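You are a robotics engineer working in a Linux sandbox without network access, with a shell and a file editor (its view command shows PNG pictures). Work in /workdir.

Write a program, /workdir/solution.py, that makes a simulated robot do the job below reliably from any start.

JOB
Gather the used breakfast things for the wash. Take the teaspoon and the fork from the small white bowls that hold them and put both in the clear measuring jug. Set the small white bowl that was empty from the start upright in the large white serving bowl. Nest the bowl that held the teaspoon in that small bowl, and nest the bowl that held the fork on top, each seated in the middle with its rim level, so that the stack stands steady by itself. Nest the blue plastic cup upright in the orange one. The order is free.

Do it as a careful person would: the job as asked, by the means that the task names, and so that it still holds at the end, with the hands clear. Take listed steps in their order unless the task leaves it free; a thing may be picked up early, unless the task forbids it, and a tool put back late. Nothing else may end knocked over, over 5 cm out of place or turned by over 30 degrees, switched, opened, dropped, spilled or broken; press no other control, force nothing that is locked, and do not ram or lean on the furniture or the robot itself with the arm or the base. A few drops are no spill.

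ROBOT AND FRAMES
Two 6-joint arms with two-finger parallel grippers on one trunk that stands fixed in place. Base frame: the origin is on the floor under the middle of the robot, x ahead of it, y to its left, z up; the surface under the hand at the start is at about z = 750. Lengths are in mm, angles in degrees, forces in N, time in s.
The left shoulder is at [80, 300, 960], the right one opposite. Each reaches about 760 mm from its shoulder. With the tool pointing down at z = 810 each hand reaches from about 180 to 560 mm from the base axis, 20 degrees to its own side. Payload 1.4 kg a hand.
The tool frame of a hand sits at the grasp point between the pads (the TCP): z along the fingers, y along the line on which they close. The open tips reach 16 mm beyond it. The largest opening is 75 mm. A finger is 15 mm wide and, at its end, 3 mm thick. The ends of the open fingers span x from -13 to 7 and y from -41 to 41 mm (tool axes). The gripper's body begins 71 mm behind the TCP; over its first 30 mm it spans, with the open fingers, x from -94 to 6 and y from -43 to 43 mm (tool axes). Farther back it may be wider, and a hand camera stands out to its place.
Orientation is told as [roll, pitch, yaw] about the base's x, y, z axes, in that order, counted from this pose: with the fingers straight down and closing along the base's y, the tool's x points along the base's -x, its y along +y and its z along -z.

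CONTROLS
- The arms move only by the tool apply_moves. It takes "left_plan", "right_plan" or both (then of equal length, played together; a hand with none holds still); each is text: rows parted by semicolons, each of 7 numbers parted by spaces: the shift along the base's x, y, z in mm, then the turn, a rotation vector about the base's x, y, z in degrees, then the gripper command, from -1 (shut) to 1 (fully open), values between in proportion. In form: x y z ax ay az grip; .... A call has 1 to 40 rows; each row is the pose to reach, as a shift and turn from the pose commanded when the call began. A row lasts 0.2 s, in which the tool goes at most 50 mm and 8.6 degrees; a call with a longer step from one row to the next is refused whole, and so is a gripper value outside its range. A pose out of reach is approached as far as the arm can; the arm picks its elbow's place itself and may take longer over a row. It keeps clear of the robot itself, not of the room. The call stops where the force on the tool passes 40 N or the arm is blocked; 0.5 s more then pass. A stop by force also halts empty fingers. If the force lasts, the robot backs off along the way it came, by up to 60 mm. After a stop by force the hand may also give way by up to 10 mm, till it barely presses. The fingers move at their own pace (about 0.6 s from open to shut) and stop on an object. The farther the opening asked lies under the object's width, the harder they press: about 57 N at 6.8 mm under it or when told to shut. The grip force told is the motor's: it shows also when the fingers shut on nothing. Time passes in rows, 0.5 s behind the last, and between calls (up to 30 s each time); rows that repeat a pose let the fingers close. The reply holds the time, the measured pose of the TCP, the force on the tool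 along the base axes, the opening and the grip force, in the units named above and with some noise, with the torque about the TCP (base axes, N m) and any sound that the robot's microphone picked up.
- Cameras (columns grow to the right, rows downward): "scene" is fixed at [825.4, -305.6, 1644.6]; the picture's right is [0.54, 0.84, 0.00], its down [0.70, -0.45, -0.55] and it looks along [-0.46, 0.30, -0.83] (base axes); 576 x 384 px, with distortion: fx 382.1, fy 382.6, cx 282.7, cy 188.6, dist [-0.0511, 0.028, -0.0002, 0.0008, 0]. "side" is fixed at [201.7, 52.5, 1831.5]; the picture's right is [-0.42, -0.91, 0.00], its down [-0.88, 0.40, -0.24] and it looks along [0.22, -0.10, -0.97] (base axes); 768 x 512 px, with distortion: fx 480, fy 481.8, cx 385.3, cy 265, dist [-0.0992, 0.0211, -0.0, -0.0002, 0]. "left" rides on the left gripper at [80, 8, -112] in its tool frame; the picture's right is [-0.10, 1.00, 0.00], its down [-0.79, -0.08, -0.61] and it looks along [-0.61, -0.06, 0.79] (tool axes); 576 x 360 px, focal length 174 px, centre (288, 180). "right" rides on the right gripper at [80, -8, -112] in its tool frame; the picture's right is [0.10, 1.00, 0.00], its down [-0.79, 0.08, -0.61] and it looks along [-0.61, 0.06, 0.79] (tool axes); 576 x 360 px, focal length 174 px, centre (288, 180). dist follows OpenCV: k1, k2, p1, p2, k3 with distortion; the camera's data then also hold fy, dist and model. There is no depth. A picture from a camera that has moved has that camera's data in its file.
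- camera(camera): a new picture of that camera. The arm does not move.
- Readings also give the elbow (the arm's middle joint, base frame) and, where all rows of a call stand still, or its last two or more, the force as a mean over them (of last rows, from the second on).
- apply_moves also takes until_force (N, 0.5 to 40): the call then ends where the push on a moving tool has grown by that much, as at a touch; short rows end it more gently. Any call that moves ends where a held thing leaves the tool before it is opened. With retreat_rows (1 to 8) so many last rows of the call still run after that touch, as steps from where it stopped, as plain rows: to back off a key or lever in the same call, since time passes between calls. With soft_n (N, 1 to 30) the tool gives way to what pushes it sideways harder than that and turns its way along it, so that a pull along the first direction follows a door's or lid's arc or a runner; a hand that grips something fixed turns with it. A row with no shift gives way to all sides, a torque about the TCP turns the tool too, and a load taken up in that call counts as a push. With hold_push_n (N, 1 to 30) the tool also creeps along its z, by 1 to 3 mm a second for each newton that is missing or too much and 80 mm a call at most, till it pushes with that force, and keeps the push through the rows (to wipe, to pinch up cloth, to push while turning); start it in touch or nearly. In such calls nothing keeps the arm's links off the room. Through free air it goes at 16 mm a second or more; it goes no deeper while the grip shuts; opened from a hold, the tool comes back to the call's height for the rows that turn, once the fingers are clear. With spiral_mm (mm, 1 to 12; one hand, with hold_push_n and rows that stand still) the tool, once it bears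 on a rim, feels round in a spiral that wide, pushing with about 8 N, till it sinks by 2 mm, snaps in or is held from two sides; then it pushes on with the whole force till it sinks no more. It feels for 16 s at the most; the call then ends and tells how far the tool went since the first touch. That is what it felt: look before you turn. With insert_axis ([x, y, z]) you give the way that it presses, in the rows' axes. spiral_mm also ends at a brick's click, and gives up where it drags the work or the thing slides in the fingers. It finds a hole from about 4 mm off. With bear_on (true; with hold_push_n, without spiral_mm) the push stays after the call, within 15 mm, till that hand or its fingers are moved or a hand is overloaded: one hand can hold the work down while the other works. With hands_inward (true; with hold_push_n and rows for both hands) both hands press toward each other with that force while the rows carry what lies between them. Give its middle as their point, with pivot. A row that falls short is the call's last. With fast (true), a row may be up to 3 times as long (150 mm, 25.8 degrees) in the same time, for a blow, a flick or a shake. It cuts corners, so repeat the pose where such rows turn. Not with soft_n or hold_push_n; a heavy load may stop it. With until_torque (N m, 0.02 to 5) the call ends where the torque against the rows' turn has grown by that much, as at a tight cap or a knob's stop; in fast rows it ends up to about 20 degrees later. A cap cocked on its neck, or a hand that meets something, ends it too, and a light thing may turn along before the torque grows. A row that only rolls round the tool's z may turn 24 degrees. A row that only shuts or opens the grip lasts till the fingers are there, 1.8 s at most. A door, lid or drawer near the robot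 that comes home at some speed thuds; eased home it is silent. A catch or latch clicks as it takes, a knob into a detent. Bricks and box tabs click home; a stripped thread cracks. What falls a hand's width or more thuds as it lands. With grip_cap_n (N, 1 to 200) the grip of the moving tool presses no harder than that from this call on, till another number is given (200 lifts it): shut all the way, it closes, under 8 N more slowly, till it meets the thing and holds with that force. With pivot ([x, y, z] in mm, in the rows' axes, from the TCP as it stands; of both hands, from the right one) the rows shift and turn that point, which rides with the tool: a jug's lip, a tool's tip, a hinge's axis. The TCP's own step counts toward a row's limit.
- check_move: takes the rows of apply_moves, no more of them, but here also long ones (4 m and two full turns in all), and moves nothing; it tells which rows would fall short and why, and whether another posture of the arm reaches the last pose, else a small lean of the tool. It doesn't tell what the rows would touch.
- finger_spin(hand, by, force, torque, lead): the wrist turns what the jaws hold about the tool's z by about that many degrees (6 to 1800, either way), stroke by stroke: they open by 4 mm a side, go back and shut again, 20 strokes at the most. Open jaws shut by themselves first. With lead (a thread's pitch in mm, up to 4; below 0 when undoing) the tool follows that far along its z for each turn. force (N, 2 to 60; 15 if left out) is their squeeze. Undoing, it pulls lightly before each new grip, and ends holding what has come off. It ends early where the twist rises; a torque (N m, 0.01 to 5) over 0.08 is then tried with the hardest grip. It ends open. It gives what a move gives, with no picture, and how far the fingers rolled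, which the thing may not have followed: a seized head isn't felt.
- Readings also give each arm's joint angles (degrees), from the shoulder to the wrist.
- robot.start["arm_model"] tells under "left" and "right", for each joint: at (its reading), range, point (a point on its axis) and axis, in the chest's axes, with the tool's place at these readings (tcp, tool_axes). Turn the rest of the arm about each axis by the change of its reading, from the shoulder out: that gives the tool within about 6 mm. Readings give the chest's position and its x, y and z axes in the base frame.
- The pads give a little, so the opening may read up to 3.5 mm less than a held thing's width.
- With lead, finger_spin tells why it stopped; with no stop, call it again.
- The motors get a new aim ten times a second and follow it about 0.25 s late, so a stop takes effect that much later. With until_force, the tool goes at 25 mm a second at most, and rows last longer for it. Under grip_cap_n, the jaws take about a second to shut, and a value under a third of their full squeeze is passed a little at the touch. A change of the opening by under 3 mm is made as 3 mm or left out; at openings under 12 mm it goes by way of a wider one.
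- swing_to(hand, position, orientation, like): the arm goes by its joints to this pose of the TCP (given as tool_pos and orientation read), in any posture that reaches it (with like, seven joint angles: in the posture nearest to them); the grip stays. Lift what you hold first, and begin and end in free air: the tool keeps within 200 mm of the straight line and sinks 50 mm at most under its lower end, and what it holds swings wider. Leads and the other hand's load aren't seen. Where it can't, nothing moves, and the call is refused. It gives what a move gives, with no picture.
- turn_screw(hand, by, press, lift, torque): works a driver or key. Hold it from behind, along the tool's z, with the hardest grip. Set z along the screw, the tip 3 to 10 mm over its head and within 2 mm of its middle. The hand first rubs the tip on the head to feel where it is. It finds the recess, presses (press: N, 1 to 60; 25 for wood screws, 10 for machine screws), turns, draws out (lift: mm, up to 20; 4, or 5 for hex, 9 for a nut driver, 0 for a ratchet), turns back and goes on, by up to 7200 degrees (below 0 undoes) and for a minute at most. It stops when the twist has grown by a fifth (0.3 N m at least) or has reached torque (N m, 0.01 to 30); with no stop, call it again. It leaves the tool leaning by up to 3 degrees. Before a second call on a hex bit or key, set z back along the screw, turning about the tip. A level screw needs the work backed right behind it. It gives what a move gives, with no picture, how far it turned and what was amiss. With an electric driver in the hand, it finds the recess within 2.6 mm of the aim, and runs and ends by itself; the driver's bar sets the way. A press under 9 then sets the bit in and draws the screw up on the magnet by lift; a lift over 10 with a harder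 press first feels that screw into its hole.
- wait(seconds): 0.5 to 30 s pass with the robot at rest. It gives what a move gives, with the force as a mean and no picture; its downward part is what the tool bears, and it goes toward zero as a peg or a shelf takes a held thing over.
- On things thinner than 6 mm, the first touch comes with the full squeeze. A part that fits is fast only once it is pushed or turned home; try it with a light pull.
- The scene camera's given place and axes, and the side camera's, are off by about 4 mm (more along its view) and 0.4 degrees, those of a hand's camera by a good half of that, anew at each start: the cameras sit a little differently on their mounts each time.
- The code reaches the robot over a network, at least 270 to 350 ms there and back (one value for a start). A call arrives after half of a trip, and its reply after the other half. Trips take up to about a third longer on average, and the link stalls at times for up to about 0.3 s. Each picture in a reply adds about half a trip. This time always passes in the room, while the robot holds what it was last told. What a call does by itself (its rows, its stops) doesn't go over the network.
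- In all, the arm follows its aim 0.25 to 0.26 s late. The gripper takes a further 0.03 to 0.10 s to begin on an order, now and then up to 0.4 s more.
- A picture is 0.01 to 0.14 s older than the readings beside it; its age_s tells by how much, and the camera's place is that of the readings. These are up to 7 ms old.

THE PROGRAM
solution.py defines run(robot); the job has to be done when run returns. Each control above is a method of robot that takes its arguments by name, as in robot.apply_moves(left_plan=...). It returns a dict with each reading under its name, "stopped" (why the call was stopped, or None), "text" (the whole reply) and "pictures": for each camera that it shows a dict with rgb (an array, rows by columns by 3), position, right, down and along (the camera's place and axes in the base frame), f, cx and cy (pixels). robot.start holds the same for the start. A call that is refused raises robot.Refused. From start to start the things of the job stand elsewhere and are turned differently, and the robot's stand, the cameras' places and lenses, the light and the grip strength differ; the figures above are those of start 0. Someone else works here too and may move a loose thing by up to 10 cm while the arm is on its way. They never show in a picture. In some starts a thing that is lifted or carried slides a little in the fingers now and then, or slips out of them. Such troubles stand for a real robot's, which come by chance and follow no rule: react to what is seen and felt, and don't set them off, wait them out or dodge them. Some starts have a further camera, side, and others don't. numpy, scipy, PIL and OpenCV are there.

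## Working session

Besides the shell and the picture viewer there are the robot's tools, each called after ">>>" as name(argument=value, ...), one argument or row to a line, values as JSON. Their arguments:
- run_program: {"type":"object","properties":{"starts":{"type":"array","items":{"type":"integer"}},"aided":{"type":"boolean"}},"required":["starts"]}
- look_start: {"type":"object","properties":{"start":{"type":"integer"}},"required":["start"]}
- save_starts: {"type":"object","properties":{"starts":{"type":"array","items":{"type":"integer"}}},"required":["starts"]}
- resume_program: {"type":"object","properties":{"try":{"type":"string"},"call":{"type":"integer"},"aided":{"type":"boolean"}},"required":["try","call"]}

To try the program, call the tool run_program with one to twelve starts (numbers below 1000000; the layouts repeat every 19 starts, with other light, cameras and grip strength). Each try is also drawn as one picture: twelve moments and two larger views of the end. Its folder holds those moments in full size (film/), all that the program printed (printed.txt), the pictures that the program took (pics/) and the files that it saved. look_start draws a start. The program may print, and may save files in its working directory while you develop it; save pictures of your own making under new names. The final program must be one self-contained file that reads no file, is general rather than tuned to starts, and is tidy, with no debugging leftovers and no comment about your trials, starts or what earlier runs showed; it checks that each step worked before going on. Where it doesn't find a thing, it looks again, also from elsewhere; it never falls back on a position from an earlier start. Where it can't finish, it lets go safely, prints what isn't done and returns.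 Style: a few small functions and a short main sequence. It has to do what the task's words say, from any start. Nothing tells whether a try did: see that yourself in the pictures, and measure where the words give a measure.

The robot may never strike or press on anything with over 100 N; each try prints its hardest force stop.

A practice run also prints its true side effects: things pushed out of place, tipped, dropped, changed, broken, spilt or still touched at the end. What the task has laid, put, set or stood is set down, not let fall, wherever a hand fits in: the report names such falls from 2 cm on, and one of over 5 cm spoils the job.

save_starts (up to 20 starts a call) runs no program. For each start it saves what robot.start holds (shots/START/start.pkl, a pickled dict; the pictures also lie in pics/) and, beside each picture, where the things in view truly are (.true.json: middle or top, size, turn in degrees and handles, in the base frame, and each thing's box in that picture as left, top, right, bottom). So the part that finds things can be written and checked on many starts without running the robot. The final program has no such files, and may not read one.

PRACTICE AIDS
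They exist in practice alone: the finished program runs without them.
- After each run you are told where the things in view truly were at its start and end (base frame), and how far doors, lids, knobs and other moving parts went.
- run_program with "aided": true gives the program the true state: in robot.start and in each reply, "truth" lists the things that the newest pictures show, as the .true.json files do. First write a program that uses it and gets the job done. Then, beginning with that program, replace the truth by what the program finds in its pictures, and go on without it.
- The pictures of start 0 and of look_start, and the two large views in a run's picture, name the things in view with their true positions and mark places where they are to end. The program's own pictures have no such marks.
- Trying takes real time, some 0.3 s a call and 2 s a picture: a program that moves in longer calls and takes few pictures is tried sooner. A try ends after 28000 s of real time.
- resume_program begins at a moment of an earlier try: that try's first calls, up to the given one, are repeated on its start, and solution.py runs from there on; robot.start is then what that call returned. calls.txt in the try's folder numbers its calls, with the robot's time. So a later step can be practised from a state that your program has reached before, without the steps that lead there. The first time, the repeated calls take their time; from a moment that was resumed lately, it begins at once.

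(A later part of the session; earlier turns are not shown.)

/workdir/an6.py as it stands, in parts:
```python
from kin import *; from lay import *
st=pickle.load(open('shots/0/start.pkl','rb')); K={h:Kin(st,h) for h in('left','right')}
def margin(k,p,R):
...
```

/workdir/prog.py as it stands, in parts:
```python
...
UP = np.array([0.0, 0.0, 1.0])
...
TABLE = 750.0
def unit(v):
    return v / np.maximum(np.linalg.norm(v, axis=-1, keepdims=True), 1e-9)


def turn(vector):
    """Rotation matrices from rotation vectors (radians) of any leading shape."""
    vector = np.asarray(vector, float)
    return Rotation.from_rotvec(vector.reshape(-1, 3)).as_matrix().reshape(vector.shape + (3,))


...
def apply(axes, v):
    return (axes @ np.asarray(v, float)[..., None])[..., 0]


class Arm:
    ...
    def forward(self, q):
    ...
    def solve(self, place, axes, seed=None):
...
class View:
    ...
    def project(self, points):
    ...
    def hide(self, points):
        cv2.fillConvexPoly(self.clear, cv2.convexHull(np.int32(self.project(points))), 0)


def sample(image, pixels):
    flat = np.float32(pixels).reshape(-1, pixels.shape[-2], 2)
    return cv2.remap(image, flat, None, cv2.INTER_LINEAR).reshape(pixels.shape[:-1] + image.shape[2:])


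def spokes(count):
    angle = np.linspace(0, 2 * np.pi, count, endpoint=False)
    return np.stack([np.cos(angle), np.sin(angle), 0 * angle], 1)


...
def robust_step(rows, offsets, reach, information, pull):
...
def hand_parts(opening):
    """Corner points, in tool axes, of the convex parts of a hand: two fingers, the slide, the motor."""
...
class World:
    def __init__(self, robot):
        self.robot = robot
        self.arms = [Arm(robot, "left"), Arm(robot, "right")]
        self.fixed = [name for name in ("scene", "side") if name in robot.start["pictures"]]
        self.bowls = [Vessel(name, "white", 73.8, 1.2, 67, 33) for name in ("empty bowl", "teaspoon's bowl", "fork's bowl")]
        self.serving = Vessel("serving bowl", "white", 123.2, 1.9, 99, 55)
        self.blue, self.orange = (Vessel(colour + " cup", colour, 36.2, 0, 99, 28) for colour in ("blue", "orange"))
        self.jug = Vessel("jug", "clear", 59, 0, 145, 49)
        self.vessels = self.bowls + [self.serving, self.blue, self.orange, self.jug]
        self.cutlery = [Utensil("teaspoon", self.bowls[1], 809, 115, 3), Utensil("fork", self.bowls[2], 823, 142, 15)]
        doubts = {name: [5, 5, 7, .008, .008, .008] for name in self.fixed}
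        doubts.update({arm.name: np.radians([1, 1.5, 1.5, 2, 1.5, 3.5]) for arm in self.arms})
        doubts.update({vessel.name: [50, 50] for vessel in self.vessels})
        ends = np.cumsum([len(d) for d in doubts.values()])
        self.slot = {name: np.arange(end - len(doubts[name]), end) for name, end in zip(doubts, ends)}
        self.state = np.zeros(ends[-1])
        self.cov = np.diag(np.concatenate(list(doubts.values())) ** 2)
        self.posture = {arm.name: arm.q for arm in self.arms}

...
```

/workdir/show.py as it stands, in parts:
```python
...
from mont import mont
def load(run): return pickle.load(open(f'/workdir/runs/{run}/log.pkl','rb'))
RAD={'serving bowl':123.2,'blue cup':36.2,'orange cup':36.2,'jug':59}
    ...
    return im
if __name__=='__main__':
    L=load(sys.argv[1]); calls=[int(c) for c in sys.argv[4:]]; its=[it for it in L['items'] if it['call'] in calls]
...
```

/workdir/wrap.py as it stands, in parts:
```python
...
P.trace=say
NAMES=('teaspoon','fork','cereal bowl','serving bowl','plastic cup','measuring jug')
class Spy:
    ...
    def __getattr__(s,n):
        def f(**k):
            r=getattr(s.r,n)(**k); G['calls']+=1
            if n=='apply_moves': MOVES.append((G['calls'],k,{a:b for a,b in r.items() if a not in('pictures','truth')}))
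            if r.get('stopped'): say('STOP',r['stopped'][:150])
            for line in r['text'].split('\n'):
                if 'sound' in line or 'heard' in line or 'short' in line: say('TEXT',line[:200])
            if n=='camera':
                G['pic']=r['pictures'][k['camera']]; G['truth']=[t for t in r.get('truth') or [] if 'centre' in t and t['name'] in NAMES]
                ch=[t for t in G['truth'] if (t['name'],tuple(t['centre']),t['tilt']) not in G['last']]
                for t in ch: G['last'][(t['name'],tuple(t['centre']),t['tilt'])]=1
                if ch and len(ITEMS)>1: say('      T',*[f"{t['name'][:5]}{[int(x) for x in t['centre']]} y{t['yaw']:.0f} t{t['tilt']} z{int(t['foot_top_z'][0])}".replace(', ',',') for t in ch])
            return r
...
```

```bash
cd /workdir && cp prog.py prog_v1.py && cat > vis1.py <<'E'
import cv2, numpy as np
from prog_v1 import *
BOWL=[(0,73.6),(1.2,75),(8,74),(18,71.5),(28,68),(38,62.5),(48,55),(58,45),(68,35)]
SERVING=[(0,123),(2,125),(12,123),(26,119),(41,113),(56,104),(71,91),(85,75),(100,58)]
CUP=[(0,36.5),(50,32.5),(100,28.5)]
JUG=[(0,60),(72,55),(145,50)]
class Vessel:
    def __init__(self,name,colour,profile):
        self.name,self.colour=name,colour
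        self.depths,self.radii=np.array(profile,float).T
        self.height=self.depths[-1]
        self.centre=np.array([0,0,TABLE+self.height]); self.axes=np.eye(3)
    def surface(self,count=72):
        return self.centre+(self.radii[:,None,None]*spokes(count)-self.depths[:,None,None]*UP).reshape(-1,3)@self.axes.T

def normals_of(view,points):
    pixels=view.project(points)
    along=np.roll(pixels,-1,0)-np.roll(pixels,1,0)
    normals=unit(along@[[0,-1],[1,0]])
    return normals*np.sign((normals*(pixels-pixels.mean(0))).sum())

def outline(view,vessel,count):
    mesh=vessel.surface()
    corners=mesh[cv2.convexHull(np.float32(view.project(mesh)),returnPoints=False)[:,0]]
    corners=np.vstack([corners,corners[:1]])
    run=np.r_[0,np.linalg.norm(np.diff(corners,axis=0),axis=1).cumsum()]
    points=np.stack([np.interp(np.linspace(0,run[-1],count,endpoint=False),run,c) for c in corners.T],1)
    return points,normals_of(view,points)

def ramp(v,low,high): return np.clip((v-low)/(high-low),0,1)
def contrast(colour,inner,outer):
    red,green,blue=np.moveaxis(inner,-1,0)
    step=np.linalg.norm(inner-outer,axis=-1)
    if colour=='white': return ramp(blue-outer[...,2],0,.6)*ramp(blue-red,-.7,-.4)*ramp(blue,3.9,4.4)
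    if colour=='blue': return ramp(step,0,.8)*ramp(blue-red,-.1,.2)
    if colour=='orange': return ramp(step,0,.6)*ramp(red-green,.4,.6)
    return ramp(blue-outer[...,2],0,.2)*ramp(blue,5,4.7)*ramp(blue-red,0,-.2)
def likeness(view,vessel,twists,pivot,blur):
    points,normals=outline(view,vessel,40)
    pixels=view.project(points+twists[:,None,:3]+np.cross(twists[:,None,3:],points-pivot))
    image=cv2.GaussianBlur(np.log(view.rgb+10),(0,0),blur/2)
    inner,outer=(sample(image,pixels+s*blur*normals) for s in (-1,1))
    return (contrast(vessel.colour,inner,outer)*sample(view.clear,pixels)).mean(1)
def search(score,cov,blurs,count=1200):
    rng=np.random.default_rng(0)
    mean,spread,information=np.zeros(len(cov)),cov*1.5,np.linalg.inv(cov)
    for blur in blurs:
        trials=rng.multivariate_normal(mean,spread,count); trials[0]=mean
        scores=score(trials,blur)-0.01*((trials@information)*trials).sum(1)
        best=trials[np.argsort(-scores)[:count//40]]
        mean,spread=best.mean(0),np.cov(best.T)+cov*.01
    return mean
def edges(view,vessel,reach):
    points,normals=outline(view,vessel,120)
    rim=vessel.surface()[72:144] if vessel.colour=='white' else vessel.surface()[:72]
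    inset=(np.einsum('nmj,mj->nm',view.project(points)[None]-view.project(rim)[:,None],normals)).min(1)
    front=inset>2*reach+1
    points,normals=np.vstack([points,rim[front]]),np.vstack([normals,normals_of(view,rim)[front]])
    pixel=view.project(points)
    gain=apply(np.stack([view.project(points+d)-pixel for d in np.eye(3)*.1],1)*10,normals)
    steps=np.arange(-reach-.5,reach+.6,.5)
    probe=pixel[:,None]+steps[:,None]*normals[:,None]
    change=np.gradient(sample(view.rgb,probe),axis=1)
    strength=(-change[...,2] if vessel.colour in('white','clear') else np.linalg.norm(change,axis=2)/1.5)*(sample(view.clear,probe)>.99)
    best=(np.minimum(strength,6+strength/10)*(1-.4*(steps/reach)**2))[:,1:-1].argmax(1)+1
    a,b,c=(strength[np.arange(len(best)),best+k] for k in(-1,0,1))
    offset=steps[best]+np.clip(.25*(a-c)/np.minimum(a-2*b+c,-1e-3),-.5,.5)
    seen=sample(view.clear,pixel[None])[0]>.99
    found=seen&(b>(.6 if vessel.colour=='clear' else 1.5))
    edges.kind=(np.arange(len(points))>=120)[found]
    return points[found],gain[found],offset[found],seen.sum()
E
cat > an9.py <<'E'
import pickle,sys,glob,time
from vis1 import *
np.set_printoptions(precision=1,suppress=True,linewidth=200)
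class R: pass
def vessels_at(it,known):
    for t in it['truth']:
        if t['name'] in('teaspoon','fork'): continue
        c=[(np.linalg.norm(v[0][:2]-t['centre'][:2])+abs(v[0][2]-t['foot_top_z'][1])*.3,n) for n,v in it['things'].items() if {'cereal bowl':n.endswith('bowl') and n[:4]!='serv','serving bowl':n[:4]=='serv','plastic cup':n.endswith('cup'),'measuring jug':n=='jug'}[t['name']]]
        known[min(c)[1]]=t
    out=[]
    for n,t in known.items():
        if it['things'][n][2] or t['tilt']>1 or t['foot_top_z'][0]>752 or t['foot_top_z'][0]<748: continue
        v=Vessel(n,'clear' if n=='jug' else n.split()[0] if 'cup' in n else 'white',JUG if n=='jug' else CUP if 'cup' in n else SERVING if n[:4]=='serv' else BOWL)
        v.centre[:2]=t['centre'][:2]
        if n=='jug': y=np.radians(t['yaw']); v.centre[:2]-=15*np.array([np.cos(y),np.sin(y)])
        out.append(v)
    return out
def make_view(it,arm):
    view=View(it['pic']); q,b,op=it['arms'][it['cam']]; place,axes,_=arm.forward(q)
    for part in hand_parts(op):
        part=part+np.sign(part-part.mean(0))*2; view.hide(place+part[part[:,2]>-150]@axes.T)
    return view,place,axes
def setpose(view,place,tw):
    view.place=place+tw[:3]+turn(tw[3:])@(view.given[0]-place); view.axes=turn(tw[3:])@view.given[1]
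def fit(view,place,V,cov):
    V=[v for v in V if v.colour!='clear']
    tw=search(lambda t,blur:sum(likeness(view,v,-t,place,blur) for v in V),cov,(10,7,5,3))
    t0=tw.copy(); info=np.linalg.inv(cov)
    for reach in (6,4,3,2,1.5,1.5):
        setpose(view,place,tw); E=[edges(view,v,reach) for v in V]
        p,g,o=(np.concatenate([e[k] for e in E]) for k in range(3))
        st,tot=robust_step(-np.hstack([g,np.cross(p-place-tw[:3],g)]),o,reach,info,-tw); tw=tw+st
    setpose(view,place,tw)
    return tw,t0,(np.abs(o)<1).sum(),sum(e[3] for e in E),np.sqrt(np.diag(np.linalg.inv(tot)))
COV=np.diag([8,8,8,.05,.05,.06])**2
if __name__=='__main__':
    out=[]
    for run in sys.argv[1:]:
        L=pickle.load(open(f'runs/{run}/log.pkl','rb')); r=R(); r.start=L['start']; arms={n:Arm(r,n) for n in('left','right')}; known={}
        for it in L['items']:
            V=vessels_at(it,known)
            if it['cam'] not in arms: continue
            view,place,axes=make_view(it,arms[it['cam']]); t=time.time()
            tw,t0,n,seen,sd=fit(view,place,V,COV); q=it['arms'][it['cam']][0]
            J=arms[it['cam']].forward(q)[2]; dq=np.linalg.solve(J.T,np.r_[tw[:3],200*tw[3:]])
            print(run[4:],it['call'],it['cam'][0],'q',np.degrees(q).round().astype(int),'tw',tw[:3],np.degrees(tw[3:]),'dq',np.degrees(dq),n,seen,'coarse err',np.degrees(np.linalg.norm((tw-t0)[3:])).round(1))
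            out.append(dict(run=run,call=it['call'],cam=it['cam'],q=q,tw=tw,n=n,seen=seen,dq=dq,sd=sd,pose=(view.place,view.axes),V=V,pic=it['pic'],clear=view.clear>0))
    pickle.dump(out,open('an9.pkl','wb'))
E
time python3 an9.py 013_start0 013_start6 013_start2 013_start5 > an9.txt; grep start0 an9.txt | cut -c8-; grep start6 an9.txt | head -32| cut -c8-
```

```text
5 l q [ 0  6 96 59 90  0] tw [-3.7 -1.2  1.1] [ 0.4  0.  -0.8] dq [ 0.4 -0.8  0.6  0.2  0.2 -0.5] 439 522 coarse err 0.3
6 r q [ 0  5 97 58 90  0] tw [-3.3 -0.4  6.2] [ 0.1 -4.1 -1.5] dq [-0.1 -4.5  4.2 -3.8  0.3  1.4] 412 470 coarse err 0.9
9 r q [ 65  63  32  88 113 -23] tw [-12.4  10.   -1.9] [ 3.6 -2.9 -1.6] dq [ 2.  -6.1 11.7 -8.6  1.   3.9] 200 204 coarse err 0.7
11 r q [ 66  62  46  76 113 -22] tw [-10.9   9.6   2.3] [1.4 2.  1.4] dq [ 1.1 -0.1 -1.3  0.6 -2.3 -0.5] 100 203 coarse err 4.8
13 r q [ 66  61  49  72 113 -22] tw [-2.7  1.7 -1.4] [-4.1 -1.9  3.3] dq [ 1.7  2.8 -3.4  3.   3.5 -1.6] 44 120 coarse err 1.8
15 r q [ 64  65  51  68 113 -23] tw [-3.8 -1.  -2. ] [ 4.1 -3.2  1.6] dq [  0.8  -8.8  16.9 -13.6   1.1  -0.8] 74 103 coarse err 2.8
18 r q [ 64  64  44  80 113 -23] tw [-8.6 14.  -2. ] [0.6 1.3 0.3] dq [ 1.3  3.8 -7.3  3.8 -1.5  0.8] 114 188 coarse err 1.5
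20 r q [30 32 64 36 88 -1] tw [-1.   3.9  6.7] [ 3.1 -2.8  0.7] dq [-0.1 -3.6  6.4 -6.8 -1.4  0.4] 107 116 coarse err 1.6
22 r q [31 33 72 27 90  0] tw [-0.4  1.4  7.1] [ 3.3 -2.5  0.4] dq [-0.4 -3.2  5.5 -6.2 -1.6  0.6] 118 139 coarse err 1.5
24 r q [31 33 85 13 91  0] tw [-0.5  3.1  9.2] [ 3.1 -2.7  0.6] dq [-0.1 -2.6  4.4 -5.8 -1.4  0.5] 121 141 coarse err 0.5
27 r q [31 35 93 -2 93  0] tw [-0.4  2.1  3. ] [2.9 1.9 0.2] dq [-0.8 -0.1 -0.7  1.1 -2.8  2.2] 51 136 coarse err 2.3
31 r q [32 19 92 16 93  0] tw [-8.3  1.4  8.1] [ 3.4 -2.4 -1.1] dq [ 0.5 -3.9  5.9 -5.6  0.3  2.3] 133 157 coarse err 2.1
33 r q [ 47  34  88  71 116 -38] tw [-7.4  8.4 -1.2] [ 3.1 -4.6 -1.5] dq [ 1.8 -3.1  4.  -4.6  0.5  3.9] 349 421 coarse err 0.7
35 r q [ 48  40  86  72 114 -39] tw [-7.8  7.8 -3.1] [ 2.8 -5.1 -1.4] dq [ 1.9 -3.1  4.6 -5.4  0.8  4.1] 329 392 coarse err 1.5
37 r q [ 47  41  89  66 114 -40] tw [-7.6  9.  -1.9] [ 2.8 -4.9 -1.2] dq [ 2.  -3.1  4.5 -5.3  0.7  3.8] 269 337 coarse err 1.7
39 r q [ 45  42  92  62 114 -42] tw [-6.9  9.6 -1.9] [ 1.9 -4.6 -1.3] dq [ 2.1 -2.   3.2 -4.1  0.9  4.1] 230 305 coarse err 1.2
42 r q [ 45  37  87  74 114 -42] tw [-8.1  8.7 -2.5] [ 2.6 -5.2 -1.2] dq [ 2.1 -3.3  4.8 -5.4  0.8  4. ] 317 407 coarse err 0.8
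44 r q [29 21 77 26 86 -4] tw [-1.4  2.5  7.6] [ 3.2 -2.7  1.3] dq [-0.4 -2.9  5.  -6.1 -2.2  0.3] 77 79 coarse err 0.7
46 r q [30 20 85 17 89 -2] tw [-0.8  0.1  6.3] [ 3.6 -2.7  0.9] dq [-0.7 -2.9  5.4 -6.6 -2.3  0.6] 88 89 coarse err 1.8
48 r q [30 22 98  3 90 -1] tw [-0.9  1.2 10. ] [ 3.2 -2.6  0.9] dq [-0.5 -2.3  3.7 -5.2 -1.9  0.4] 112 137 coarse err 0.6
51 r q [ 31  29 106 -13  90  -1] tw [ 2.3 -1.2  6.4] [3.4 0.1 0.9] dq [-1.4 -0.8  0.9 -1.8 -3.6  1.2] 82 158 coarse err 1.3
55 r q [ 30  11 107   6  90  -2] tw [-9.6  2.4 10. ] [ 3.2 -2.6 -1.1] dq [ 0.9 -3.8  5.  -5.   0.8  2.3] 157 175 coarse err 1.7
57 r q [18 21 88 44 94 -5] tw [-4.6  4.5  6.9] [ 1.7 -3.6 -1.4] dq [ 0.7 -4.2  5.3 -4.9  0.5  2.1] 420 489 coarse err 0.6
59 r q [ 18  20 105  29  94  -6] tw [-5.2  3.3  7.2] [ 1.6 -3.8 -1.6] dq [ 0.7 -4.3  5.3 -5.   0.7  2.2] 442 546 coarse err 0.8
61 r q [ 18  23 105  25  93  -6] tw [-6.   3.9  7.7] [ 1.5 -3.9 -1.5] dq [ 0.8 -4.4  5.8 -5.4  0.8  2.2] 419 527 coarse err 0.7
63 r q [ 17  27 105  21  93  -6] tw [-5.6  3.9  7.5] [ 1.5 -3.9 -1.5] dq [ 0.8 -4.3  5.9 -5.7  0.7  2.2] 374 475 coarse err 0.6
66 r q [ 17  25 100  31  93  -6] tw [-5.   3.6  6.2] [ 1.5 -3.5 -1.5] dq [ 0.7 -4.   5.4 -5.   0.6  2.2] 218 408 coarse err 5.1
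69 r q [ 11  43  48  62  88 -10] tw [-5.9  2.   6.1] [ 1.2 -3.5 -1.5] dq [ 0.3 -7.6 12.8 -9.   0.3  1.8] 143 210 coarse err 4.7
71 r q [ 10  43  54  58  85 -11] tw [-3.3  1.6  2. ] [ 1.4 -3.6 -1.2] dq [ 0.1 -6.4 11.6 -9.1 -0.1  1.5] 173 241 coarse err 2.1
73 r q [ 10  42  59  52  85 -11] tw [-2.2  1.8  2.3] [ 1.5 -3.2 -1.2] dq [ 0.  -4.9  8.9 -7.5 -0.3  1.5] 166 231 coarse err 2.6
75 r q [ 10  42  62  51  85 -11] tw [-3.2  0.4 -1.6] [-1.9  1.9  4.6] dq [ 0.4  2.  -3.7  4.3 -0.4 -4.5] 32 125 coarse err 1.5
77 r q [ 10  42  67  45  85 -10] tw [-1.5  1.5  3.1] [ 1.4 -2.6 -1.3] dq [-0.  -3.5  6.  -5.5 -0.3  1.5] 163 236 coarse err 2.2
79 r q [ 10  42  68  44  85 -10] tw [-4.2  2.   4. ] [ 1.2 -3.5 -1.4] dq [ 0.2 -5.1  8.8 -7.5  0.1  1.7] 169 237 coarse err 2.6
83 r q [  9  40  53  63  85 -10] tw [-3.2  1.3  1.2] [ 1.4 -3.4 -1.4] dq [ 0.  -6.4 11.4 -8.8 -0.1  1.6] 193 252 coarse err 2.4
86 l q [ 37   1 120  51 107   6] tw [-1.7  0.2  2.1] [ 0.8 -0.2 -0.6] dq [ 0.7 -0.2 -0.1  0.7  0.8 -0. ] 383 429 coarse err 0.6
88 l q [ 41   7 128  38 107   9] tw [-0.7  1.1  1.9] [ 0.9 -0.2 -0.7] dq [ 0.4 -0.2 -0.1  0.6  0.8 -0.4] 308 373 coarse err 0.2
90 l q [ 39  10 130  32 108   7] tw [-1.2 -0.3  2.1] [ 0.8 -0.2 -0.9] dq [ 0.7 -0.2 -0.1  0.6  0.8 -0.3] 296 368 coarse err 0.5
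92 l q [ 38  13 132  27 108   6] tw [-1.  -0.2  2.2] [ 0.9 -0.2 -0.9] dq [ 0.7 -0.2 -0.2  0.7  0.8 -0.3] 286 367 coarse err 0.5
95 l q [ 37   8 129  37 106   6] tw [-1.4  0.2  1.8] [ 0.8 -0.1 -0.9] dq [ 0.7 -0.2 -0.1  0.6  0.7 -0.4] 206 276 coarse err 1.1
98 l q [ 19  42  56  68 100 -13] tw [-3.8 -2.2  1.3] [ 0.6  0.4 -0.9] dq [ 0.6 -0.4  0.4  0.4  0.4 -0.4] 239 351 coarse err 0.7
100 l q [ 19  42  62  62 100 -13] tw [-3.6 -2.4  0.8] [ 0.7  0.5 -0.9] dq [ 0.6 -0.2  0.2  0.6  0.4 -0.4] 213 320 coarse err 1.4
102 l q [ 19  42  75  48 101 -14] tw [-3.6 -1.8  1. ] [ 0.7  0.3 -0.8] dq [ 0.6 -0.4  0.4  0.4  0.5 -0.4] 183 264 coarse err 0.3
104 l q [ 19  44  76  46 100 -14] tw [-3.6 -2.3  1.3] [ 0.7  0.2 -1. ] dq [ 0.6 -0.4  0.5  0.3  0.5 -0.5] 185 250 coarse err 0.4
106 l q [ 19  45  78  43 101 -13] tw [-2.9 -0.4  1. ] [ 1.3  0.5 -0.8] dq [ 0.6  0.1 -0.2  1.   1.  -0.5] 140 208 coarse err 1.5
110 l q [ 20  41  66  61 101 -13] tw [-3.   0.   1.3] [ 0.9  0.4 -0.7] dq [ 0.4 -0.2  0.1  0.7  0.6 -0.5] 250 326 coarse err 1.1
112 l q [ 31   4 116  40  86  44] tw [-0.3  2.4  0.9] [ 1.1 -0.3 -0.5] dq [ 0.2 -0.  -0.4  0.9  1.  -0.7] 411 480 coarse err 2.7
114 l q [ 29   6 129  25  82  43] tw [-0.8  1.2  1.4] [ 1.1 -0.4 -0.8] dq [ 0.4 -0.2 -0.4  1.   0.9 -0.7] 358 452 coarse err 2.3
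116 l q [ 30  11 131  19  82  43] tw [0.1 2.  1.3] [ 1.1 -0.5 -0.7] dq [ 0.2 -0.3 -0.4  0.9  1.  -0.8] 333 423 coarse err 2.1
118 l q [ 31  15 131  15  83  43] tw [0.6 2.8 1.3] [ 1.1 -0.5 -0.7] dq [ 0.1 -0.3 -0.3  0.9  0.9 -1. ] 294 399 coarse err 1.8
121 l q [ 31  11 127  27  84  43] tw [-0.7  1.7  0.7] [ 1.3 -0.4 -0.5] dq [ 0.5 -0.2 -0.3  0.9  1.2 -0.4] 214 307 coarse err 2.9
124 l q [-8 50 49 71 75  5] tw [ 1.1 -2.   1.5] [ 1.3  1.3 -2.9] dq [ 0.8  3.3 -6.7  5.1  1.1 -2.4] 80 140 coarse err 0.8
126 l q [-9 50 54 66 75  4] tw [-6.4 -1.8 -6.3] [ 4.5  3.7 -2.3] dq [ 1.9  2.7 -4.4  5.   4.9 -1.3] 42 105 coarse err 2.1
128 l q [-9 49 57 63 75  4] tw [ 0.  -1.2 -1. ] [ 1.3  3.2 -1.5] dq [ 0.8  4.2 -7.7  6.7  1.6 -1.1] 40 104 coarse err 1.5
130 l q [-9 49 61 59 76  4] tw [-2.1  0.   0.4] [ 0.4  0.4 -0.7] dq [ 0.1  0.  -0.3  0.8  0.4 -0.7] 76 92 coarse err 2.5
132 l q [-8 50 62 58 77  4] tw [-0.8 -0.3  0.3] [ 0.1  0.4 -1.4] dq [ 0.1  0.6 -1.2  1.3 -0.1 -1.3] 72 89 coarse err 1.1
136 l q [-9 49 42 78 76  4] tw [-1.5 -0.4 -0.5] [-0.4  1.2  0.7] dq [-0.1  1.3 -2.2  2.  -0.1  0.7] 98 148 coarse err 1.1
138 l q [53 34 77 48 94 73] tw [-0.1  1.2 -1.6] [ 1.5 -0.5 -0.6] dq [ 0.3  0.7 -1.1  1.2  1.1 -0.7] 254 304 coarse err 2.0
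140 l q [54 34 90 36 94 75] tw [ 0.5  2.1 -1.3] [ 1.4 -0.6 -0.6] dq [ 0.2  0.4 -0.8  1.1  1.1 -0.8] 248 292 coarse err 2.7
142 l q [54 38 90 33 94 75] tw [-4.3  6.6  2.5] [ 1.1  0.2 -1.4] dq [-0.  -1.   0.8  1.1 -0.  -1.5] 137 263 coarse err 1.8
144 l q [54 41 89 31 94 75] tw [-7.   3.3 -3.8] [-0.9  2.6 -0.5] dq [-0.5 -0.3  1.6 -0.5 -2.8 -0.1] 70 217 coarse err 1.6
147 l q [54 40 86 40 94 75] tw [-0.  -0.3 -1.2] [ 1.6 -0.  -0.5] dq [ 0.4  1.2 -2.2  2.2  0.9 -0.4] 129 179 coarse err 1.1
151 l q [-9 42 51 74 74 16] tw [-0.9 -0.4  0.2] [ 0.2  0.8 -0.8] dq [ 0.1  1.1 -2.1  1.9  0.1 -0.8] 91 125 coarse err 1.5
153 l q [-9 42 59 67 76 14] tw [-1.6 -1.2 -0.3] [0.1 1.3 0.2] dq [ 0.2  1.  -1.7  1.9  0.4  0.4] 57 101 coarse err 1.9
155 l q [-9 40 64 63 77 14] tw [-2.  -1.8  0. ] [ 0.3  1.  -0.3] dq [ 0.4  0.6 -1.1  1.5  0.5 -0. ] 56 90 coarse err 1.1
157 l q [-9 40 68 58 77 14] tw [-1.8 -2.1  0.7] [ 0.5  0.8 -0.7] dq [ 0.4  0.4 -1.   1.4  0.5 -0.4] 47 80 coarse err 0.9
159 l q [-9 41 69 58 79 14] tw [-2.2 -2.   1.9] [ 0.8  0.2 -0.9] dq [ 0.5 -0.4  0.1  0.5  0.7 -0.6] 51 82 coarse err 1.6
163 l q [-9 40 49 77 78 14] tw [ 1.7 -0.6  1.6] [ 0.4  0.9 -2.4] dq [ 0.3  3.  -5.6  3.9  0.  -2.2] 86 124 coarse err 2.1
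5 l q [ 0  6 95 59 90  0] tw [-0.5 -0.8 -3.5] [-3.7 -0.1  2.3] dq [-1.7 -0.2  1.1 -1.  -3.3  1.8] 471 553 coarse err 0.3
6 r q [ 0  5 97 59 90  0] tw [2.5 1.5 6.4] [-1.1 -4.5  0.8] dq [ 0.8 -3.6  3.2 -4.1  1.  -0.3] 547 615 coarse err 0.7
9 r q [ 51  47  62  76 105 -35] tw [-4.1 17.9 -4.1] [ 2.2 -3.4  1. ] dq [ 2.3 -1.2  2.5 -4.7  1.1  1.5] 195 207 coarse err 1.0
11 r q [ 51  50  67  69 104 -38] tw [-5.2 18.7 -4.2] [ 2.1 -3.5  1.2] dq [ 2.6 -1.2  2.6 -4.9  1.2  1.5] 173 199 coarse err 1.4
13 r q [ 50  51  70  65 104 -38] tw [-1.   5.5 -1.5] [ 2.  -3.4  3.9] dq [ 1.4 -4.1  7.5 -7.7  1.5 -2.4] 67 86 coarse err 0.5
15 r q [ 48  53  73  61 103 -39] tw [-3.9  4.6 -0.8] [-1.3 -0.   5.8] dq [ 1.7 -0.5  1.7 -1.1  1.4 -4.1] 10 40 coarse err 1.5
18 r q [ 48  51  66  72 103 -39] tw [-0.  16.3 -4.1] [ 3.3 -2.4 -0.9] dq [ 1.1 -0.6  0.8 -3.8 -0.7  2. ] 136 181 coarse err 0.3
20 r q [17 34 65 37 85 -2] tw [-0.8  5.7 10.2] [ 0.2 -4.8  1.3] dq [ 0.9 -4.2  6.8 -7.2  0.6 -1.2] 105 112 coarse err 2.4
22 r q [18 34 69 30 88  0] tw [-3.4  2.9 14. ] [-0.  -4.8  0.9] dq [ 0.7 -4.7  6.9 -6.8  0.8 -1.2] 100 101 coarse err 2.2
24 r q [18 34 86 13 89  0] tw [-1.3  3.6 15.3] [-0.1 -4.4  0.8] dq [ 0.8 -3.5  4.5 -5.2  1.1 -1.1] 171 205 coarse err 1.0
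27 r q [18 40 96 -1 89  0] tw [-7.2  1.5 14.8] [-0.1 -4.5  2.4] dq [ 0.5 -4.4  6.7 -6.5 -0.4 -2.4] 174 251 coarse err 0.9
31 r q [18 23 96 15 89  0] tw [-0.   4.6 14.3] [-0.2 -4.4  0.8] dq [ 1.  -3.   3.2 -4.3  1.3 -0.9] 222 259 coarse err 0.8
33 r q [ 20  24  99  60  95 -69] tw [-0.4 12.1  0.5] [ 0.4 -4.4  1.3] dq [ 2.4 -3.2  4.3 -5.3  1.1  1.1] 204 228 coarse err 0.4
35 r q [ 17  27  99  59  90 -73] tw [ 0.7 10.4 -0.2] [ 0.2 -4.5  1.2] dq [ 2.1 -3.2  4.5 -5.6  1.   1. ] 169 181 coarse err 0.1
37 r q [ 17  29 103  54  90 -73] tw [ 0.5 10.6 -0.4] [ 0.1 -4.7  1.4] dq [ 2.3 -3.2  4.7 -6.   1.2  1. ] 150 164 coarse err 0.1
39 r q [ 17  31 105  51  89 -72] tw [ 1.   9.8 -0.2] [ 0.5 -4.4  1.4] dq [ 1.9 -3.   4.4 -5.7  0.8  0.6] 116 145 coarse err 2.6
42 r q [ 17  27  96  65  89 -72] tw [ 1.6 10.2 -0.8] [ 0.3 -4.5  1.2] dq [ 2.  -3.1  4.2 -5.5  0.9  1. ] 153 174 coarse err 0.2
44 r q [ 16  10 109 -13  83   0] tw [1.7 0.6 3.4] [ 2.1 -3.6 -1.5] dq [ 0.4 -0.6  3.7 -7.3  1.5  1.5] 26 26 coarse err 0.7
46 r q [ 18  18 109 -14  89   0] tw [1.6 0.4 4.8] [ 1.9 -3.8 -1.4] dq [ 0.3 -0.7  3.5 -7.   1.3  1.2] 38 59 coarse err 1.4
48 r q [ 19  22 117 -30  89   0] tw [2.  1.5 0.4] [ 0.8 -0.3 -2.1] dq [ 0.7  0.4 -0.2 -0.8  2.4  1.6] 34 152 coarse err 2.1
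51 r q [ 19  31 124 -47  89   0] tw [-0.2 -9.1 13. ] [ 0.9 -0.8  3.3] dq [-2.7 -2.4  1.1  0.2 -5.9 -1.3] 52 172 coarse err 1.0
55 r q [ 19   8 129 -27  90   0] tw [-6.6  0.6 20.4] [-0.1 -4.4  0.4] dq [ 0.7 -3.7  2.9 -3.4  0.8 -1.3] 120 124 coarse err 2.2
57 r q [-18  57  35  52  87   5] tw [ 6.1 -7.1 -4.6] [-1.4 -1.8 -3.6] dq [ 0.1 -1.6  4.9 -5.6  2.8  2.6] 35 174 coarse err 1.1
59 r q [-20  44  75  24  87   5] tw [-15.6   3.4  -8.6] [-1.1 -0.8  1.1] dq [-0.1 -4.   9.5 -6.5 -0.1 -1.4] 210 263 coarse err 2.4
61 r q [-19  49  70  24  87   5] tw [-1.9 -5.4 10.8] [-1.9 -3.8  0.9] dq [-0.6 -4.2  7.  -6.9 -0.5 -1.5] 186 224 coarse err 3.4
63 r q [-19  57  61  26  86   5] tw [-1.4 -4.3 10.8] [-1.6 -3.2  0.8] dq [-0.4 -4.1  6.8 -6.1 -0.3 -1.3] 145 173 coarse err 2.6
66 r q [-18  56  56  34  87   5] tw [ 0.5 -0.6  2.8] [ 0.1 -3.1 -0.6] dq [-0.3 -3.3  6.7 -6.4 -0.7  0.8] 49 101 coarse err 1.6
69 r q [  0  35  77  21 101  18] tw [-1.7  0.4 14.6] [-1.1 -4.4  0.2] dq [ 0.4 -4.1  6.  -6.4  0.9 -0.8] 70 84 coarse err 2.0
71 r q [  0  38  76  17 101  18] tw [-2.9  0.8 15. ] [-0.3 -4.6  0.4] dq [ 0.1 -4.5  6.8 -7.  -0.  -0.4] 61 84 coarse err 2.3
73 r q [  0  41  77  16 101  18] tw [-6.1 -1.5 -7.8] [-2.5  1.7  0.7] dq [ 0.4  0.   1.   0.2  1.5 -2. ] 51 129 coarse err 2.5
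75 r q [ -1  41  76  19 100  18] tw [-2.1  0.2 -2.6] [-2.  -0.3  0.3] dq [ 0.6 -0.6  2.1 -2.   1.6 -1.3] 49 132 coarse err 2.4
77 r q [  0  43  75  18 101  18] tw [-3.3  2.6 14. ] [-1.1 -5.2  0.5] dq [ 0.5 -5.4  9.1 -9.1  0.7 -0.7] 116 124 coarse err 6.6
real	0m45.572s
user	0m43.546s
sys	0m2.183s
```

```bash
cd /workdir && python3 an9.py 013_start0 013_start6 013_start2 013_start5 013_start1 012_start3 > an9.txt; cat > an10.py <<'E'
import pickle
from vis1 import *
np.set_printoptions(precision=1,suppress=True,linewidth=200)
D=pickle.load(open('an9.pkl','rb'))
class R: pass
r=R(); r.start=pickle.load(open('shots/0/start.pkl','rb')); arms={n:Arm(r,n) for n in('left','right')}
print(arms['left'].points,arms['left'].axes,arms['left'].tcp)
for run in sorted({d['run'] for d in D}):
  for cam in arms:
    G=[d for d in D if d['run']==run and d['cam']==cam and d['n']>130 and d['n']/d['seen']>.75]
    if len(G)<5: continue
    A=[];B=[];y=[];w=[]
    for d in G:
        p,ax,J=arms[cam].forward(d['q']); A.append(J.T); B.append(np.block([[ax,0*ax],[0*ax,ax*200]])); y.append(np.r_[d['tw'][:3],200*d['tw'][3:]]); w.append(1/np.hypot(1,d['sd']*np.repeat([1,200],3)))
    A,B,y,w=np.vstack(A),np.vstack(B),np.concatenate(y),np.concatenate(w)
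    print(run,cam,len(G))
    for name,M,sc in(('joint',A,np.full(6,57.3)),('tool',B,np.repeat([1,57.3],3)),('both',np.hstack([A,B]),np.r_[np.full(6,57.3),np.repeat([1,57.3],3)])):
        x=np.linalg.lstsq(np.vstack([M*w[:,None],np.diag(sc/5)]),np.r_[y*w,np.zeros(len(sc))],rcond=None)[0]; res=(y-M@x).reshape(-1,6)*np.repeat([1,57.3/200],3)
        print('   ',name,x*sc,'rms',res.std(0),'max',np.abs(res).max(0))
E
python3 an10.py
```

```text
[[  60.   300.1  919.3]
 [  80.   300.2  960.2]
 [ 198.7  300.7 1196. ]
 [ 441.   301.8 1126.2]
 [ 480.7  302.  1052.3]
 [ 441.3  302.1 1016.9]] [[ 0.  0. -1.]
 [-0.  1.  0.]
 [-0.  1.  0.]
 [-0.  1.  0.]
 [ 1.  0.  0.]
 [-0. -0.  1.]] [397.6 303.2 885.8]
012_start3 left 26
    joint [ 0.1  0.9 -0.3 -0.3  0.4 -2. ] rms [1.5 1.8 1.3 0.3 0.3 0.3] max [4.1 4.2 3.6 0.6 0.6 1.2]
    tool [-1.3  0.4  4.7 -0.2 -0.   2.1] rms [1.3 1.8 1.5 0.4 0.4 0.3] max [5.2 5.1 4.1 0.9 0.9 1.3]
    both [ 0.1  0.6 -0.3  0.3  0.4 -0.7 -2.  -0.7  1.8  0.2 -0.3  1.3] rms [1.  1.5 1.  0.2 0.2 0.3] max [4.  4.3 2.3 0.4 0.7 1.3]
012_start3 right 12
    joint [ 0.1  1.1 -0.7  0.5 -0.2 -3.5] rms [1.5 1.9 1.2 0.4 0.2 0.1] max [3.5 5.3 2.4 0.7 0.4 0.4]
    tool [ 0.2 -0.8  3.8 -0.5  0.7 -3.7] rms [1.8 2.  2.9 0.5 0.2 0.2] max [4.1 4.7 6.1 0.6 0.5 0.4]
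    both [-0.3  1.7 -1.8  0.5 -1.7 -1.9  4.6  0.2 -1.   1.1  1.  -2. ] rms [1.5 1.2 0.8 0.2 0.4 0.1] max [3.9 2.  1.6 0.5 0.8 0.3]
013_start0 left 11
    joint [ 0.3  0.  -0.3  0.7  0.7 -0.6] rms [1.3 1.  1.  0.3 0.1 0.1] max [1.9 1.7 1.9 0.5 0.4 0.2]
    tool [ 0.5  0.6 -1.5 -0.7 -0.2  1. ] rms [1.3 1.  1.2 0.3 0.3 0.1] max [2.8 1.7 2.8 0.6 0.8 0.2]
    both [ 0.1  0.4 -0.3  0.8  0.6  0.  -0.8 -1.1 -2.   0.  -0.6  0.8] rms [0.7 0.6 0.7 0.1 0.1 0.2] max [1.9 1.  1.6 0.4 0.2 0.4]
013_start0 right 14
    joint [ 1.1 -3.6  4.9 -5.2  0.7  2.8] rms [2.1 5.1 3.9 0.3 0.2 0.2] max [8.2 8.9 8.1 0.6 0.7 0.4]
    tool [-4.4  5.8 -5.8  1.8 -3.3  2.6] rms [1.6 3.1 3.  0.8 0.9 1. ] max [5.5 6.1 5.9 1.6 2.5 1.8]
    both [  0.2  -1.9   5.1  -7.2   0.1   2.1   0.9   3.  -14.8   0.6   0.1  -0.1] rms [3.6 2.7 2.7 0.4 0.4 0.3] max [7.3 6.1 7.2 0.9 0.9 0.5]
013_start1 left 9
    joint [-1.   1.6 -0.7  0.3 -1.  -2.3] rms [1.  2.  1.3 0.3 0.2 0.1] max [1.9 4.5 2.9 0.4 0.3 0.1]
    tool [-1.6  4.7  8.6 -0.9  1.   1.8] rms [1.  3.  1.8 0.7 0.2 0.2] max [1.6 4.5 3.5 1.5 0.5 0.4]
    both [-0.9  1.  -0.2  0.5 -1.3 -0.8 -2.4 -0.8  3.  -0.2 -0.3  1.4] rms [0.8 1.2 0.8 0.3 0.2 0.1] max [1.2 2.1 1.4 0.4 0.4 0.2]
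013_start1 right 12
    joint [-0.3  3.2 -4.5  5.1  0.3  1. ] rms [1.6 5.6 2.6 0.6 0.3 0.5] max [5.8 9.4 8.4 1.2 0.4 1.5]
    tool [10.2  2.9  7.6 -2.1  3.1 -0. ] rms [1.7 3.  2.8 0.6 0.4 1.1] max [5.2 5.  5.1 1.4 1.7 2.9]
    both [ 0.1  2.3 -4.2  4.1 -0.4  0.4  9.   0.2  6.3 -0.7  1.8  0.3] rms [1.7 2.6 1.3 0.3 0.2 0.5] max [3.7 5.2 3.4 0.6 0.5 1.5]
013_start2 left 19
    joint [ 0.6 -0.8  1.3 -1.2  1.8  0.9] rms [1.6 1.1 1.7 0.3 0.2 0.1] max [3.4 3.4 2.8 0.5 0.5 0.3]
    tool [ 0.7  1.6 -0.8 -0.9 -1.3 -0.5] rms [1.  1.1 1.2 0.7 0.7 0.2] max [1.8 2.3 2.2 1.1 1.5 0.6]
    both [ 0.7  0.1  0.5 -0.9  1.9  0.1  1.4  1.2 -2.6  0.3 -0.6 -1. ] rms [0.9 0.9 0.5 0.1 0.2 0.2] max [1.9 2.3 1.3 0.3 0.4 0.3]
013_start2 right 16
    joint [ 0.1  1.4 -1.2  1.   0.6 -1.1] rms [2.2 2.2 1.6 0.5 0.4 0.4] max [4.1 4.9 2.8 1.  1.4 0.7]
    tool [ 1.9 -0.8  4.4 -0.1  1.4 -1.5] rms [2.  2.2 2.2 0.4 0.4 0.3] max [4.5 4.7 4.5 1.2 1.4 0.6]
    both [-0.2  1.5 -0.4 -0.9  0.4 -0.3  2.6  1.3 -5.  -0.3  1.1 -1.3] rms [2.1 1.8 1.2 0.3 0.4 0.3] max [4.1 3.2 2.  0.8 1.2 0.5]
013_start5 left 20
    joint [ 0.7 -1.2  2.  -2.6  0.9 -0.8] rms [1.4 2.8 4.1 0.3 0.2 0.4] max [4.5 6.6 9.  0.8 0.8 1.5]
    tool [-1.2 -0.3 -1.3  0.5 -1.1  1.5] rms [1.3 3.2 1.7 0.8 0.8 0.3] max [5.7 7.1 3.7 2.  3.  0.8]
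    both [ 0.9 -0.2  2.5 -4.1  1.1 -0.6 -0.7  0.7 -9.1  0.2  0.   0.1] rms [3.1 2.2 2.1 0.3 0.2 0.4] max [8.1 5.  4.5 0.7 0.8 1.4]
013_start5 right 12
    joint [ 0.3 -0.8  2.2 -1.6  0.8  4. ] rms [1.2 0.8 2.2 0.3 0.3 0.3] max [2.7 1.6 6.1 0.7 0.7 0.7]
    tool [2.  5.7 1.7 0.7 0.3 3.8] rms [1.2 1.5 1.5 0.3 0.4 0.4] max [3.1 3.7 2.7 0.8 1.2 0.8]
    both [ 0.  -0.6  1.9 -2.   0.4  3.2  0.7  3.4 -1.1 -0.   0.5  0.6] rms [1.  1.3 1.7 0.2 0.3 0.3] max [2.3 2.7 4.9 0.6 0.8 0.6]
013_start6 left 12
    joint [-1.4  0.5  0.6 -0.8 -2.8  1.9] rms [2.4 1.3 2.5 0.3 0.3 0.3] max [4.7 2.9 5.7 0.7 0.6 0.4]
    tool [ 1.1  2.5  3.9  1.5  1.4 -3.2] rms [1.6 1.7 3.9 0.9 0.8 0.2] max [ 2.4  3.4 10.6  1.3  1.6  0.4]
    both [-0.9  1.3 -1.2  1.2 -2.8  0.1 -1.6  2.9  1.5  0.7 -1.  -2.3] rms [1.6 0.5 2.1 0.3 0.3 0.2] max [2.8 0.9 4.1 0.7 0.5 0.4]
013_start6 right 14
    joint [ 0.9 -2.6  3.9 -5.2  0.6 -0.2] rms [5.7 6.6 6.1 0.5 0.9 0.7] max [22.2 10.5 18.3  0.9  2.7  2.1]
    tool [-10.4   1.   -3.3   2.2  -2.2  -0.7] rms [5.8 3.2 5.5 1.4 0.9 1.2] max [21.5  7.8 17.5  2.1  3.3  2.3]
    both [  0.3  -1.6   6.2  -8.1   0.3   0.   -8.4   1.  -16.9   0.6   0.1  -0.7] rms [5.1 2.8 5.6 0.5 0.8 0.7] max [15.2  6.3 19.3  1.1  2.   2. ]
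```

```bash
cd /workdir && cat > an10.py <<'E'
import pickle
from vis1 import *
np.set_printoptions(precision=1,suppress=True,linewidth=200)
D=pickle.load(open('an9.pkl','rb'))
class R: pass
r=R(); r.start=pickle.load(open('shots/0/start.pkl','rb')); arms={n:Arm(r,n) for n in('left','right')}
tot={}
for run in sorted({d['run'] for d in D}):
  for cam in arms:
    G=[d for d in D if d['run']==run and d['cam']==cam and d['n']>130 and d['n']/d['seen']>.75 and not(run[-1]=='6' and d['call']==59)]
    if len(G)<5: continue
    M={k:[] for k in('joint','rot+base','rot+plane','rot+tool','rot+joint','joint+base','joint+plane','joint+tool','joint+plane+tool')};y=[];w=[]
    for d in G:
        p,ax,J=arms[cam].forward(d['q']); J=J.T/57.3; Jr=J*np.repeat([0,1],3)[:,None]; Z=np.zeros((3,3)); pl=turn(-UP*d['q'][0])
        M['joint'].append(J); M['rot+joint'].append(np.hstack([Jr,J-Jr]))
        for k,F in(('base',np.eye(3)),('plane',pl),('tool',ax)):
            M['rot+'+k].append(np.hstack([Jr,np.vstack([F,Z])*2])); M['joint+'+k].append(np.hstack([J,np.vstack([F,Z])*2]))
        M['joint+plane+tool'].append(np.hstack([J,np.vstack([pl,Z])*2,np.vstack([ax,Z])*2]))
        y.append(np.r_[d['tw'][:3],200*d['tw'][3:]]); w.append(1/np.hypot(1,d['sd']*np.repeat([1,200],3)))
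    y,w=np.concatenate(y),np.concatenate(w)
    for name,m in M.items():
        m=np.vstack(m); x=np.linalg.lstsq(np.vstack([m*w[:,None],np.eye(m.shape[1])/4]),np.r_[y*w,np.zeros(m.shape[1])],rcond=None)[0]; res=(y-m@x).reshape(-1,6)*np.repeat([1,57.3/200],3)
        tot.setdefault(name,[]).append(res)
        if name in('rot+tool','rot+joint'): print(run,cam,name,x,res.std(0))
np.set_printoptions(precision=2)
for k,v in tot.items(): print(k,np.vstack(v).std(0),np.abs(np.vstack(v)).max(0))
E
python3 an10.py
```

```text
012_start3 left rot+tool [ 0.1  0.1  0.1  0.1  0.4 -2.  -0.7  0.2  2.3] [1.3 1.8 1.5 0.3 0.3 0.3]
012_start3 left rot+joint [ 0.1  0.1  0.1  0.1  0.4 -2.   0.2  0.6  0.2 -0.8  0.8  0. ] [1.2 1.8 1.1 0.3 0.3 0.3]
012_start3 right rot+tool [-0.3  0.3  0.3  0.3 -0.2 -3.9  0.1 -0.4  1.9] [1.8 2.  2.9 0.4 0.3 0.1]
012_start3 right rot+joint [-0.3  0.3  0.3  0.3 -0.2 -3.9 -0.1  1.4 -1.5  1.4 -1.2 -4.1] [1.6 1.8 0.8 0.4 0.3 0.1]
013_start0 left rot+tool [ 0.3  0.1  0.1  0.1  0.8 -0.7  0.2  0.3 -0.8] [1.3 1.  1.2 0.3 0.1 0.1]
013_start0 left rot+joint [ 0.3  0.1  0.1  0.1  0.8 -0.7  0.   0.5 -1.1  1.8  0.5  1.7] [0.4 1.  0.6 0.3 0.1 0.1]
013_start0 right rot+tool [ 1.2 -1.3 -1.3 -1.3  0.8  2.8 -2.2  2.9 -2.9] [1.6 3.1 3.  0.3 0.2 0.2]
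013_start0 right rot+joint [  1.2  -1.3  -1.3  -1.3   0.8   2.8  -0.2  -1.8   1.2   0.1  -7.1 -15.9] [2.4 3.5 3.1 0.3 0.2 0.2]
013_start1 left rot+tool [-0.4  0.5  0.5  0.5 -0.7 -1.8 -0.8  2.3  4.3] [1.  3.  1.8 0.2 0.2 0.1]
013_start1 left rot+joint [-0.4  0.5  0.5  0.5 -0.7 -1.8 -1.6  1.2  0.1 -0.4 -2.2  0.3] [1.5 1.3 0.8 0.2 0.2 0.1]
013_start1 right rot+tool [1.3 1.5 1.5 1.5 0.6 2.4 5.1 1.4 3.8] [1.7 3.  2.8 0.3 0.3 0.4]
013_start1 right rot+joint [ 1.3  1.5  1.5  1.5  0.6  2.4  0.6  2.5 -2.   1.6  5.1  8.7] [2.8 4.9 1.  0.3 0.3 0.4]
013_start2 left rot+tool [ 0.1 -0.3 -0.3 -0.3  1.6  0.4  0.4  0.8 -0.4] [1.  1.1 1.2 0.4 0.2 0.1]
013_start2 left rot+joint [ 0.1 -0.3 -0.3 -0.3  1.6  0.4  0.7  0.2 -0.4  0.7  1.5 -1.7] [0.7 1.  0.4 0.4 0.2 0.1]
013_start2 right rot+tool [ 0.5  0.5  0.5  0.5  0.7 -0.6  0.9 -0.4  2.2] [2.  2.2 2.2 0.4 0.4 0.4]
013_start2 right rot+joint [ 0.5  0.5  0.5  0.5  0.7 -0.6 -0.7  1.3 -1.5  1.6 -2.5 -4.9] [1.5 2.3 1.6 0.4 0.4 0.4]
013_start5 left rot+tool [ 1.1 -0.8 -0.8 -0.8  1.  -0.5 -0.6 -0.1 -0.7] [1.3 3.2 1.7 0.4 0.2 0.4]
013_start5 left rot+joint [ 1.1 -0.8 -0.8 -0.8  1.  -0.5  0.6  0.1 -0.3  0.1  0.4 -2.2] [1.6 3.1 2.1 0.4 0.2 0.4]
013_start5 right rot+tool [ 0.5 -0.1 -0.1 -0.1  0.9  4.2  1.   2.9  0.9] [1.2 1.6 1.5 0.4 0.3 0.3]
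013_start5 right rot+joint [ 0.5 -0.1 -0.1 -0.1  0.9  4.2 -0.1 -0.2  0.9 -0.5 -0.3  5.5] [0.9 1.3 1.4 0.4 0.3 0.3]
013_start6 left rot+tool [-0.9  0.1  0.1  0.1 -2.6  2.3  0.5  1.3  2. ] [1.6 1.7 3.9 0.4 0.3 0.2]
013_start6 left rot+joint [-0.9  0.1  0.1  0.1 -2.6  2.3 -0.8  1.7 -1.6  1.6 -1.9 -2. ] [1.1 0.9 2.5 0.4 0.3 0.2]
013_start6 right rot+tool [ 0.4 -1.4 -1.4 -1.4  0.9 -0.6 -5.9  0.5 -1.8] [3.9 2.9 3.1 0.5 0.4 0.7]
013_start6 right rot+joint [ 0.4 -1.4 -1.4 -1.4  0.9 -0.6 -1.2 -2.   1.8 -2.5 -6.7 -6.6] [2.2 5.5 2.4 0.5 0.4 0.7]
joint [2.45 3.24 2.52 0.41 0.32 0.38] [11.27 10.74  8.99  1.2   1.36  2.1 ]
rot+base [1.72 3.51 3.25 0.37 0.28 0.35] [ 5.57 13.33 11.12  0.93  1.42  2.04]
rot+plane [2.45 3.13 3.25 0.37 0.28 0.35] [ 8.81 10.6  11.12  0.93  1.42  2.04]
rot+tool [2.16 2.6  2.36 0.37 0.28 0.35] [ 8.58  7.07 10.55  0.93  1.42  2.04]
rot+joint [1.89 2.78 1.69 0.37 0.28 0.35] [ 7.08 10.52  8.33  0.93  1.42  2.04]
joint+base [1.2  1.42 1.69 0.39 0.31 0.37] [4.76 5.59 6.53 1.08 1.46 1.94]
joint+plane [1.52 1.86 1.78 0.4  0.29 0.35] [4.56 6.83 7.03 0.99 1.44 2.03]
joint+tool [2.36 1.89 1.68 0.38 0.32 0.36] [9.25 5.96 6.92 1.08 1.3  1.98]
joint+plane+tool [1.64 1.19 1.39 0.38 0.32 0.36] [8.35 3.86 5.85 0.98 1.46 1.97]
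```

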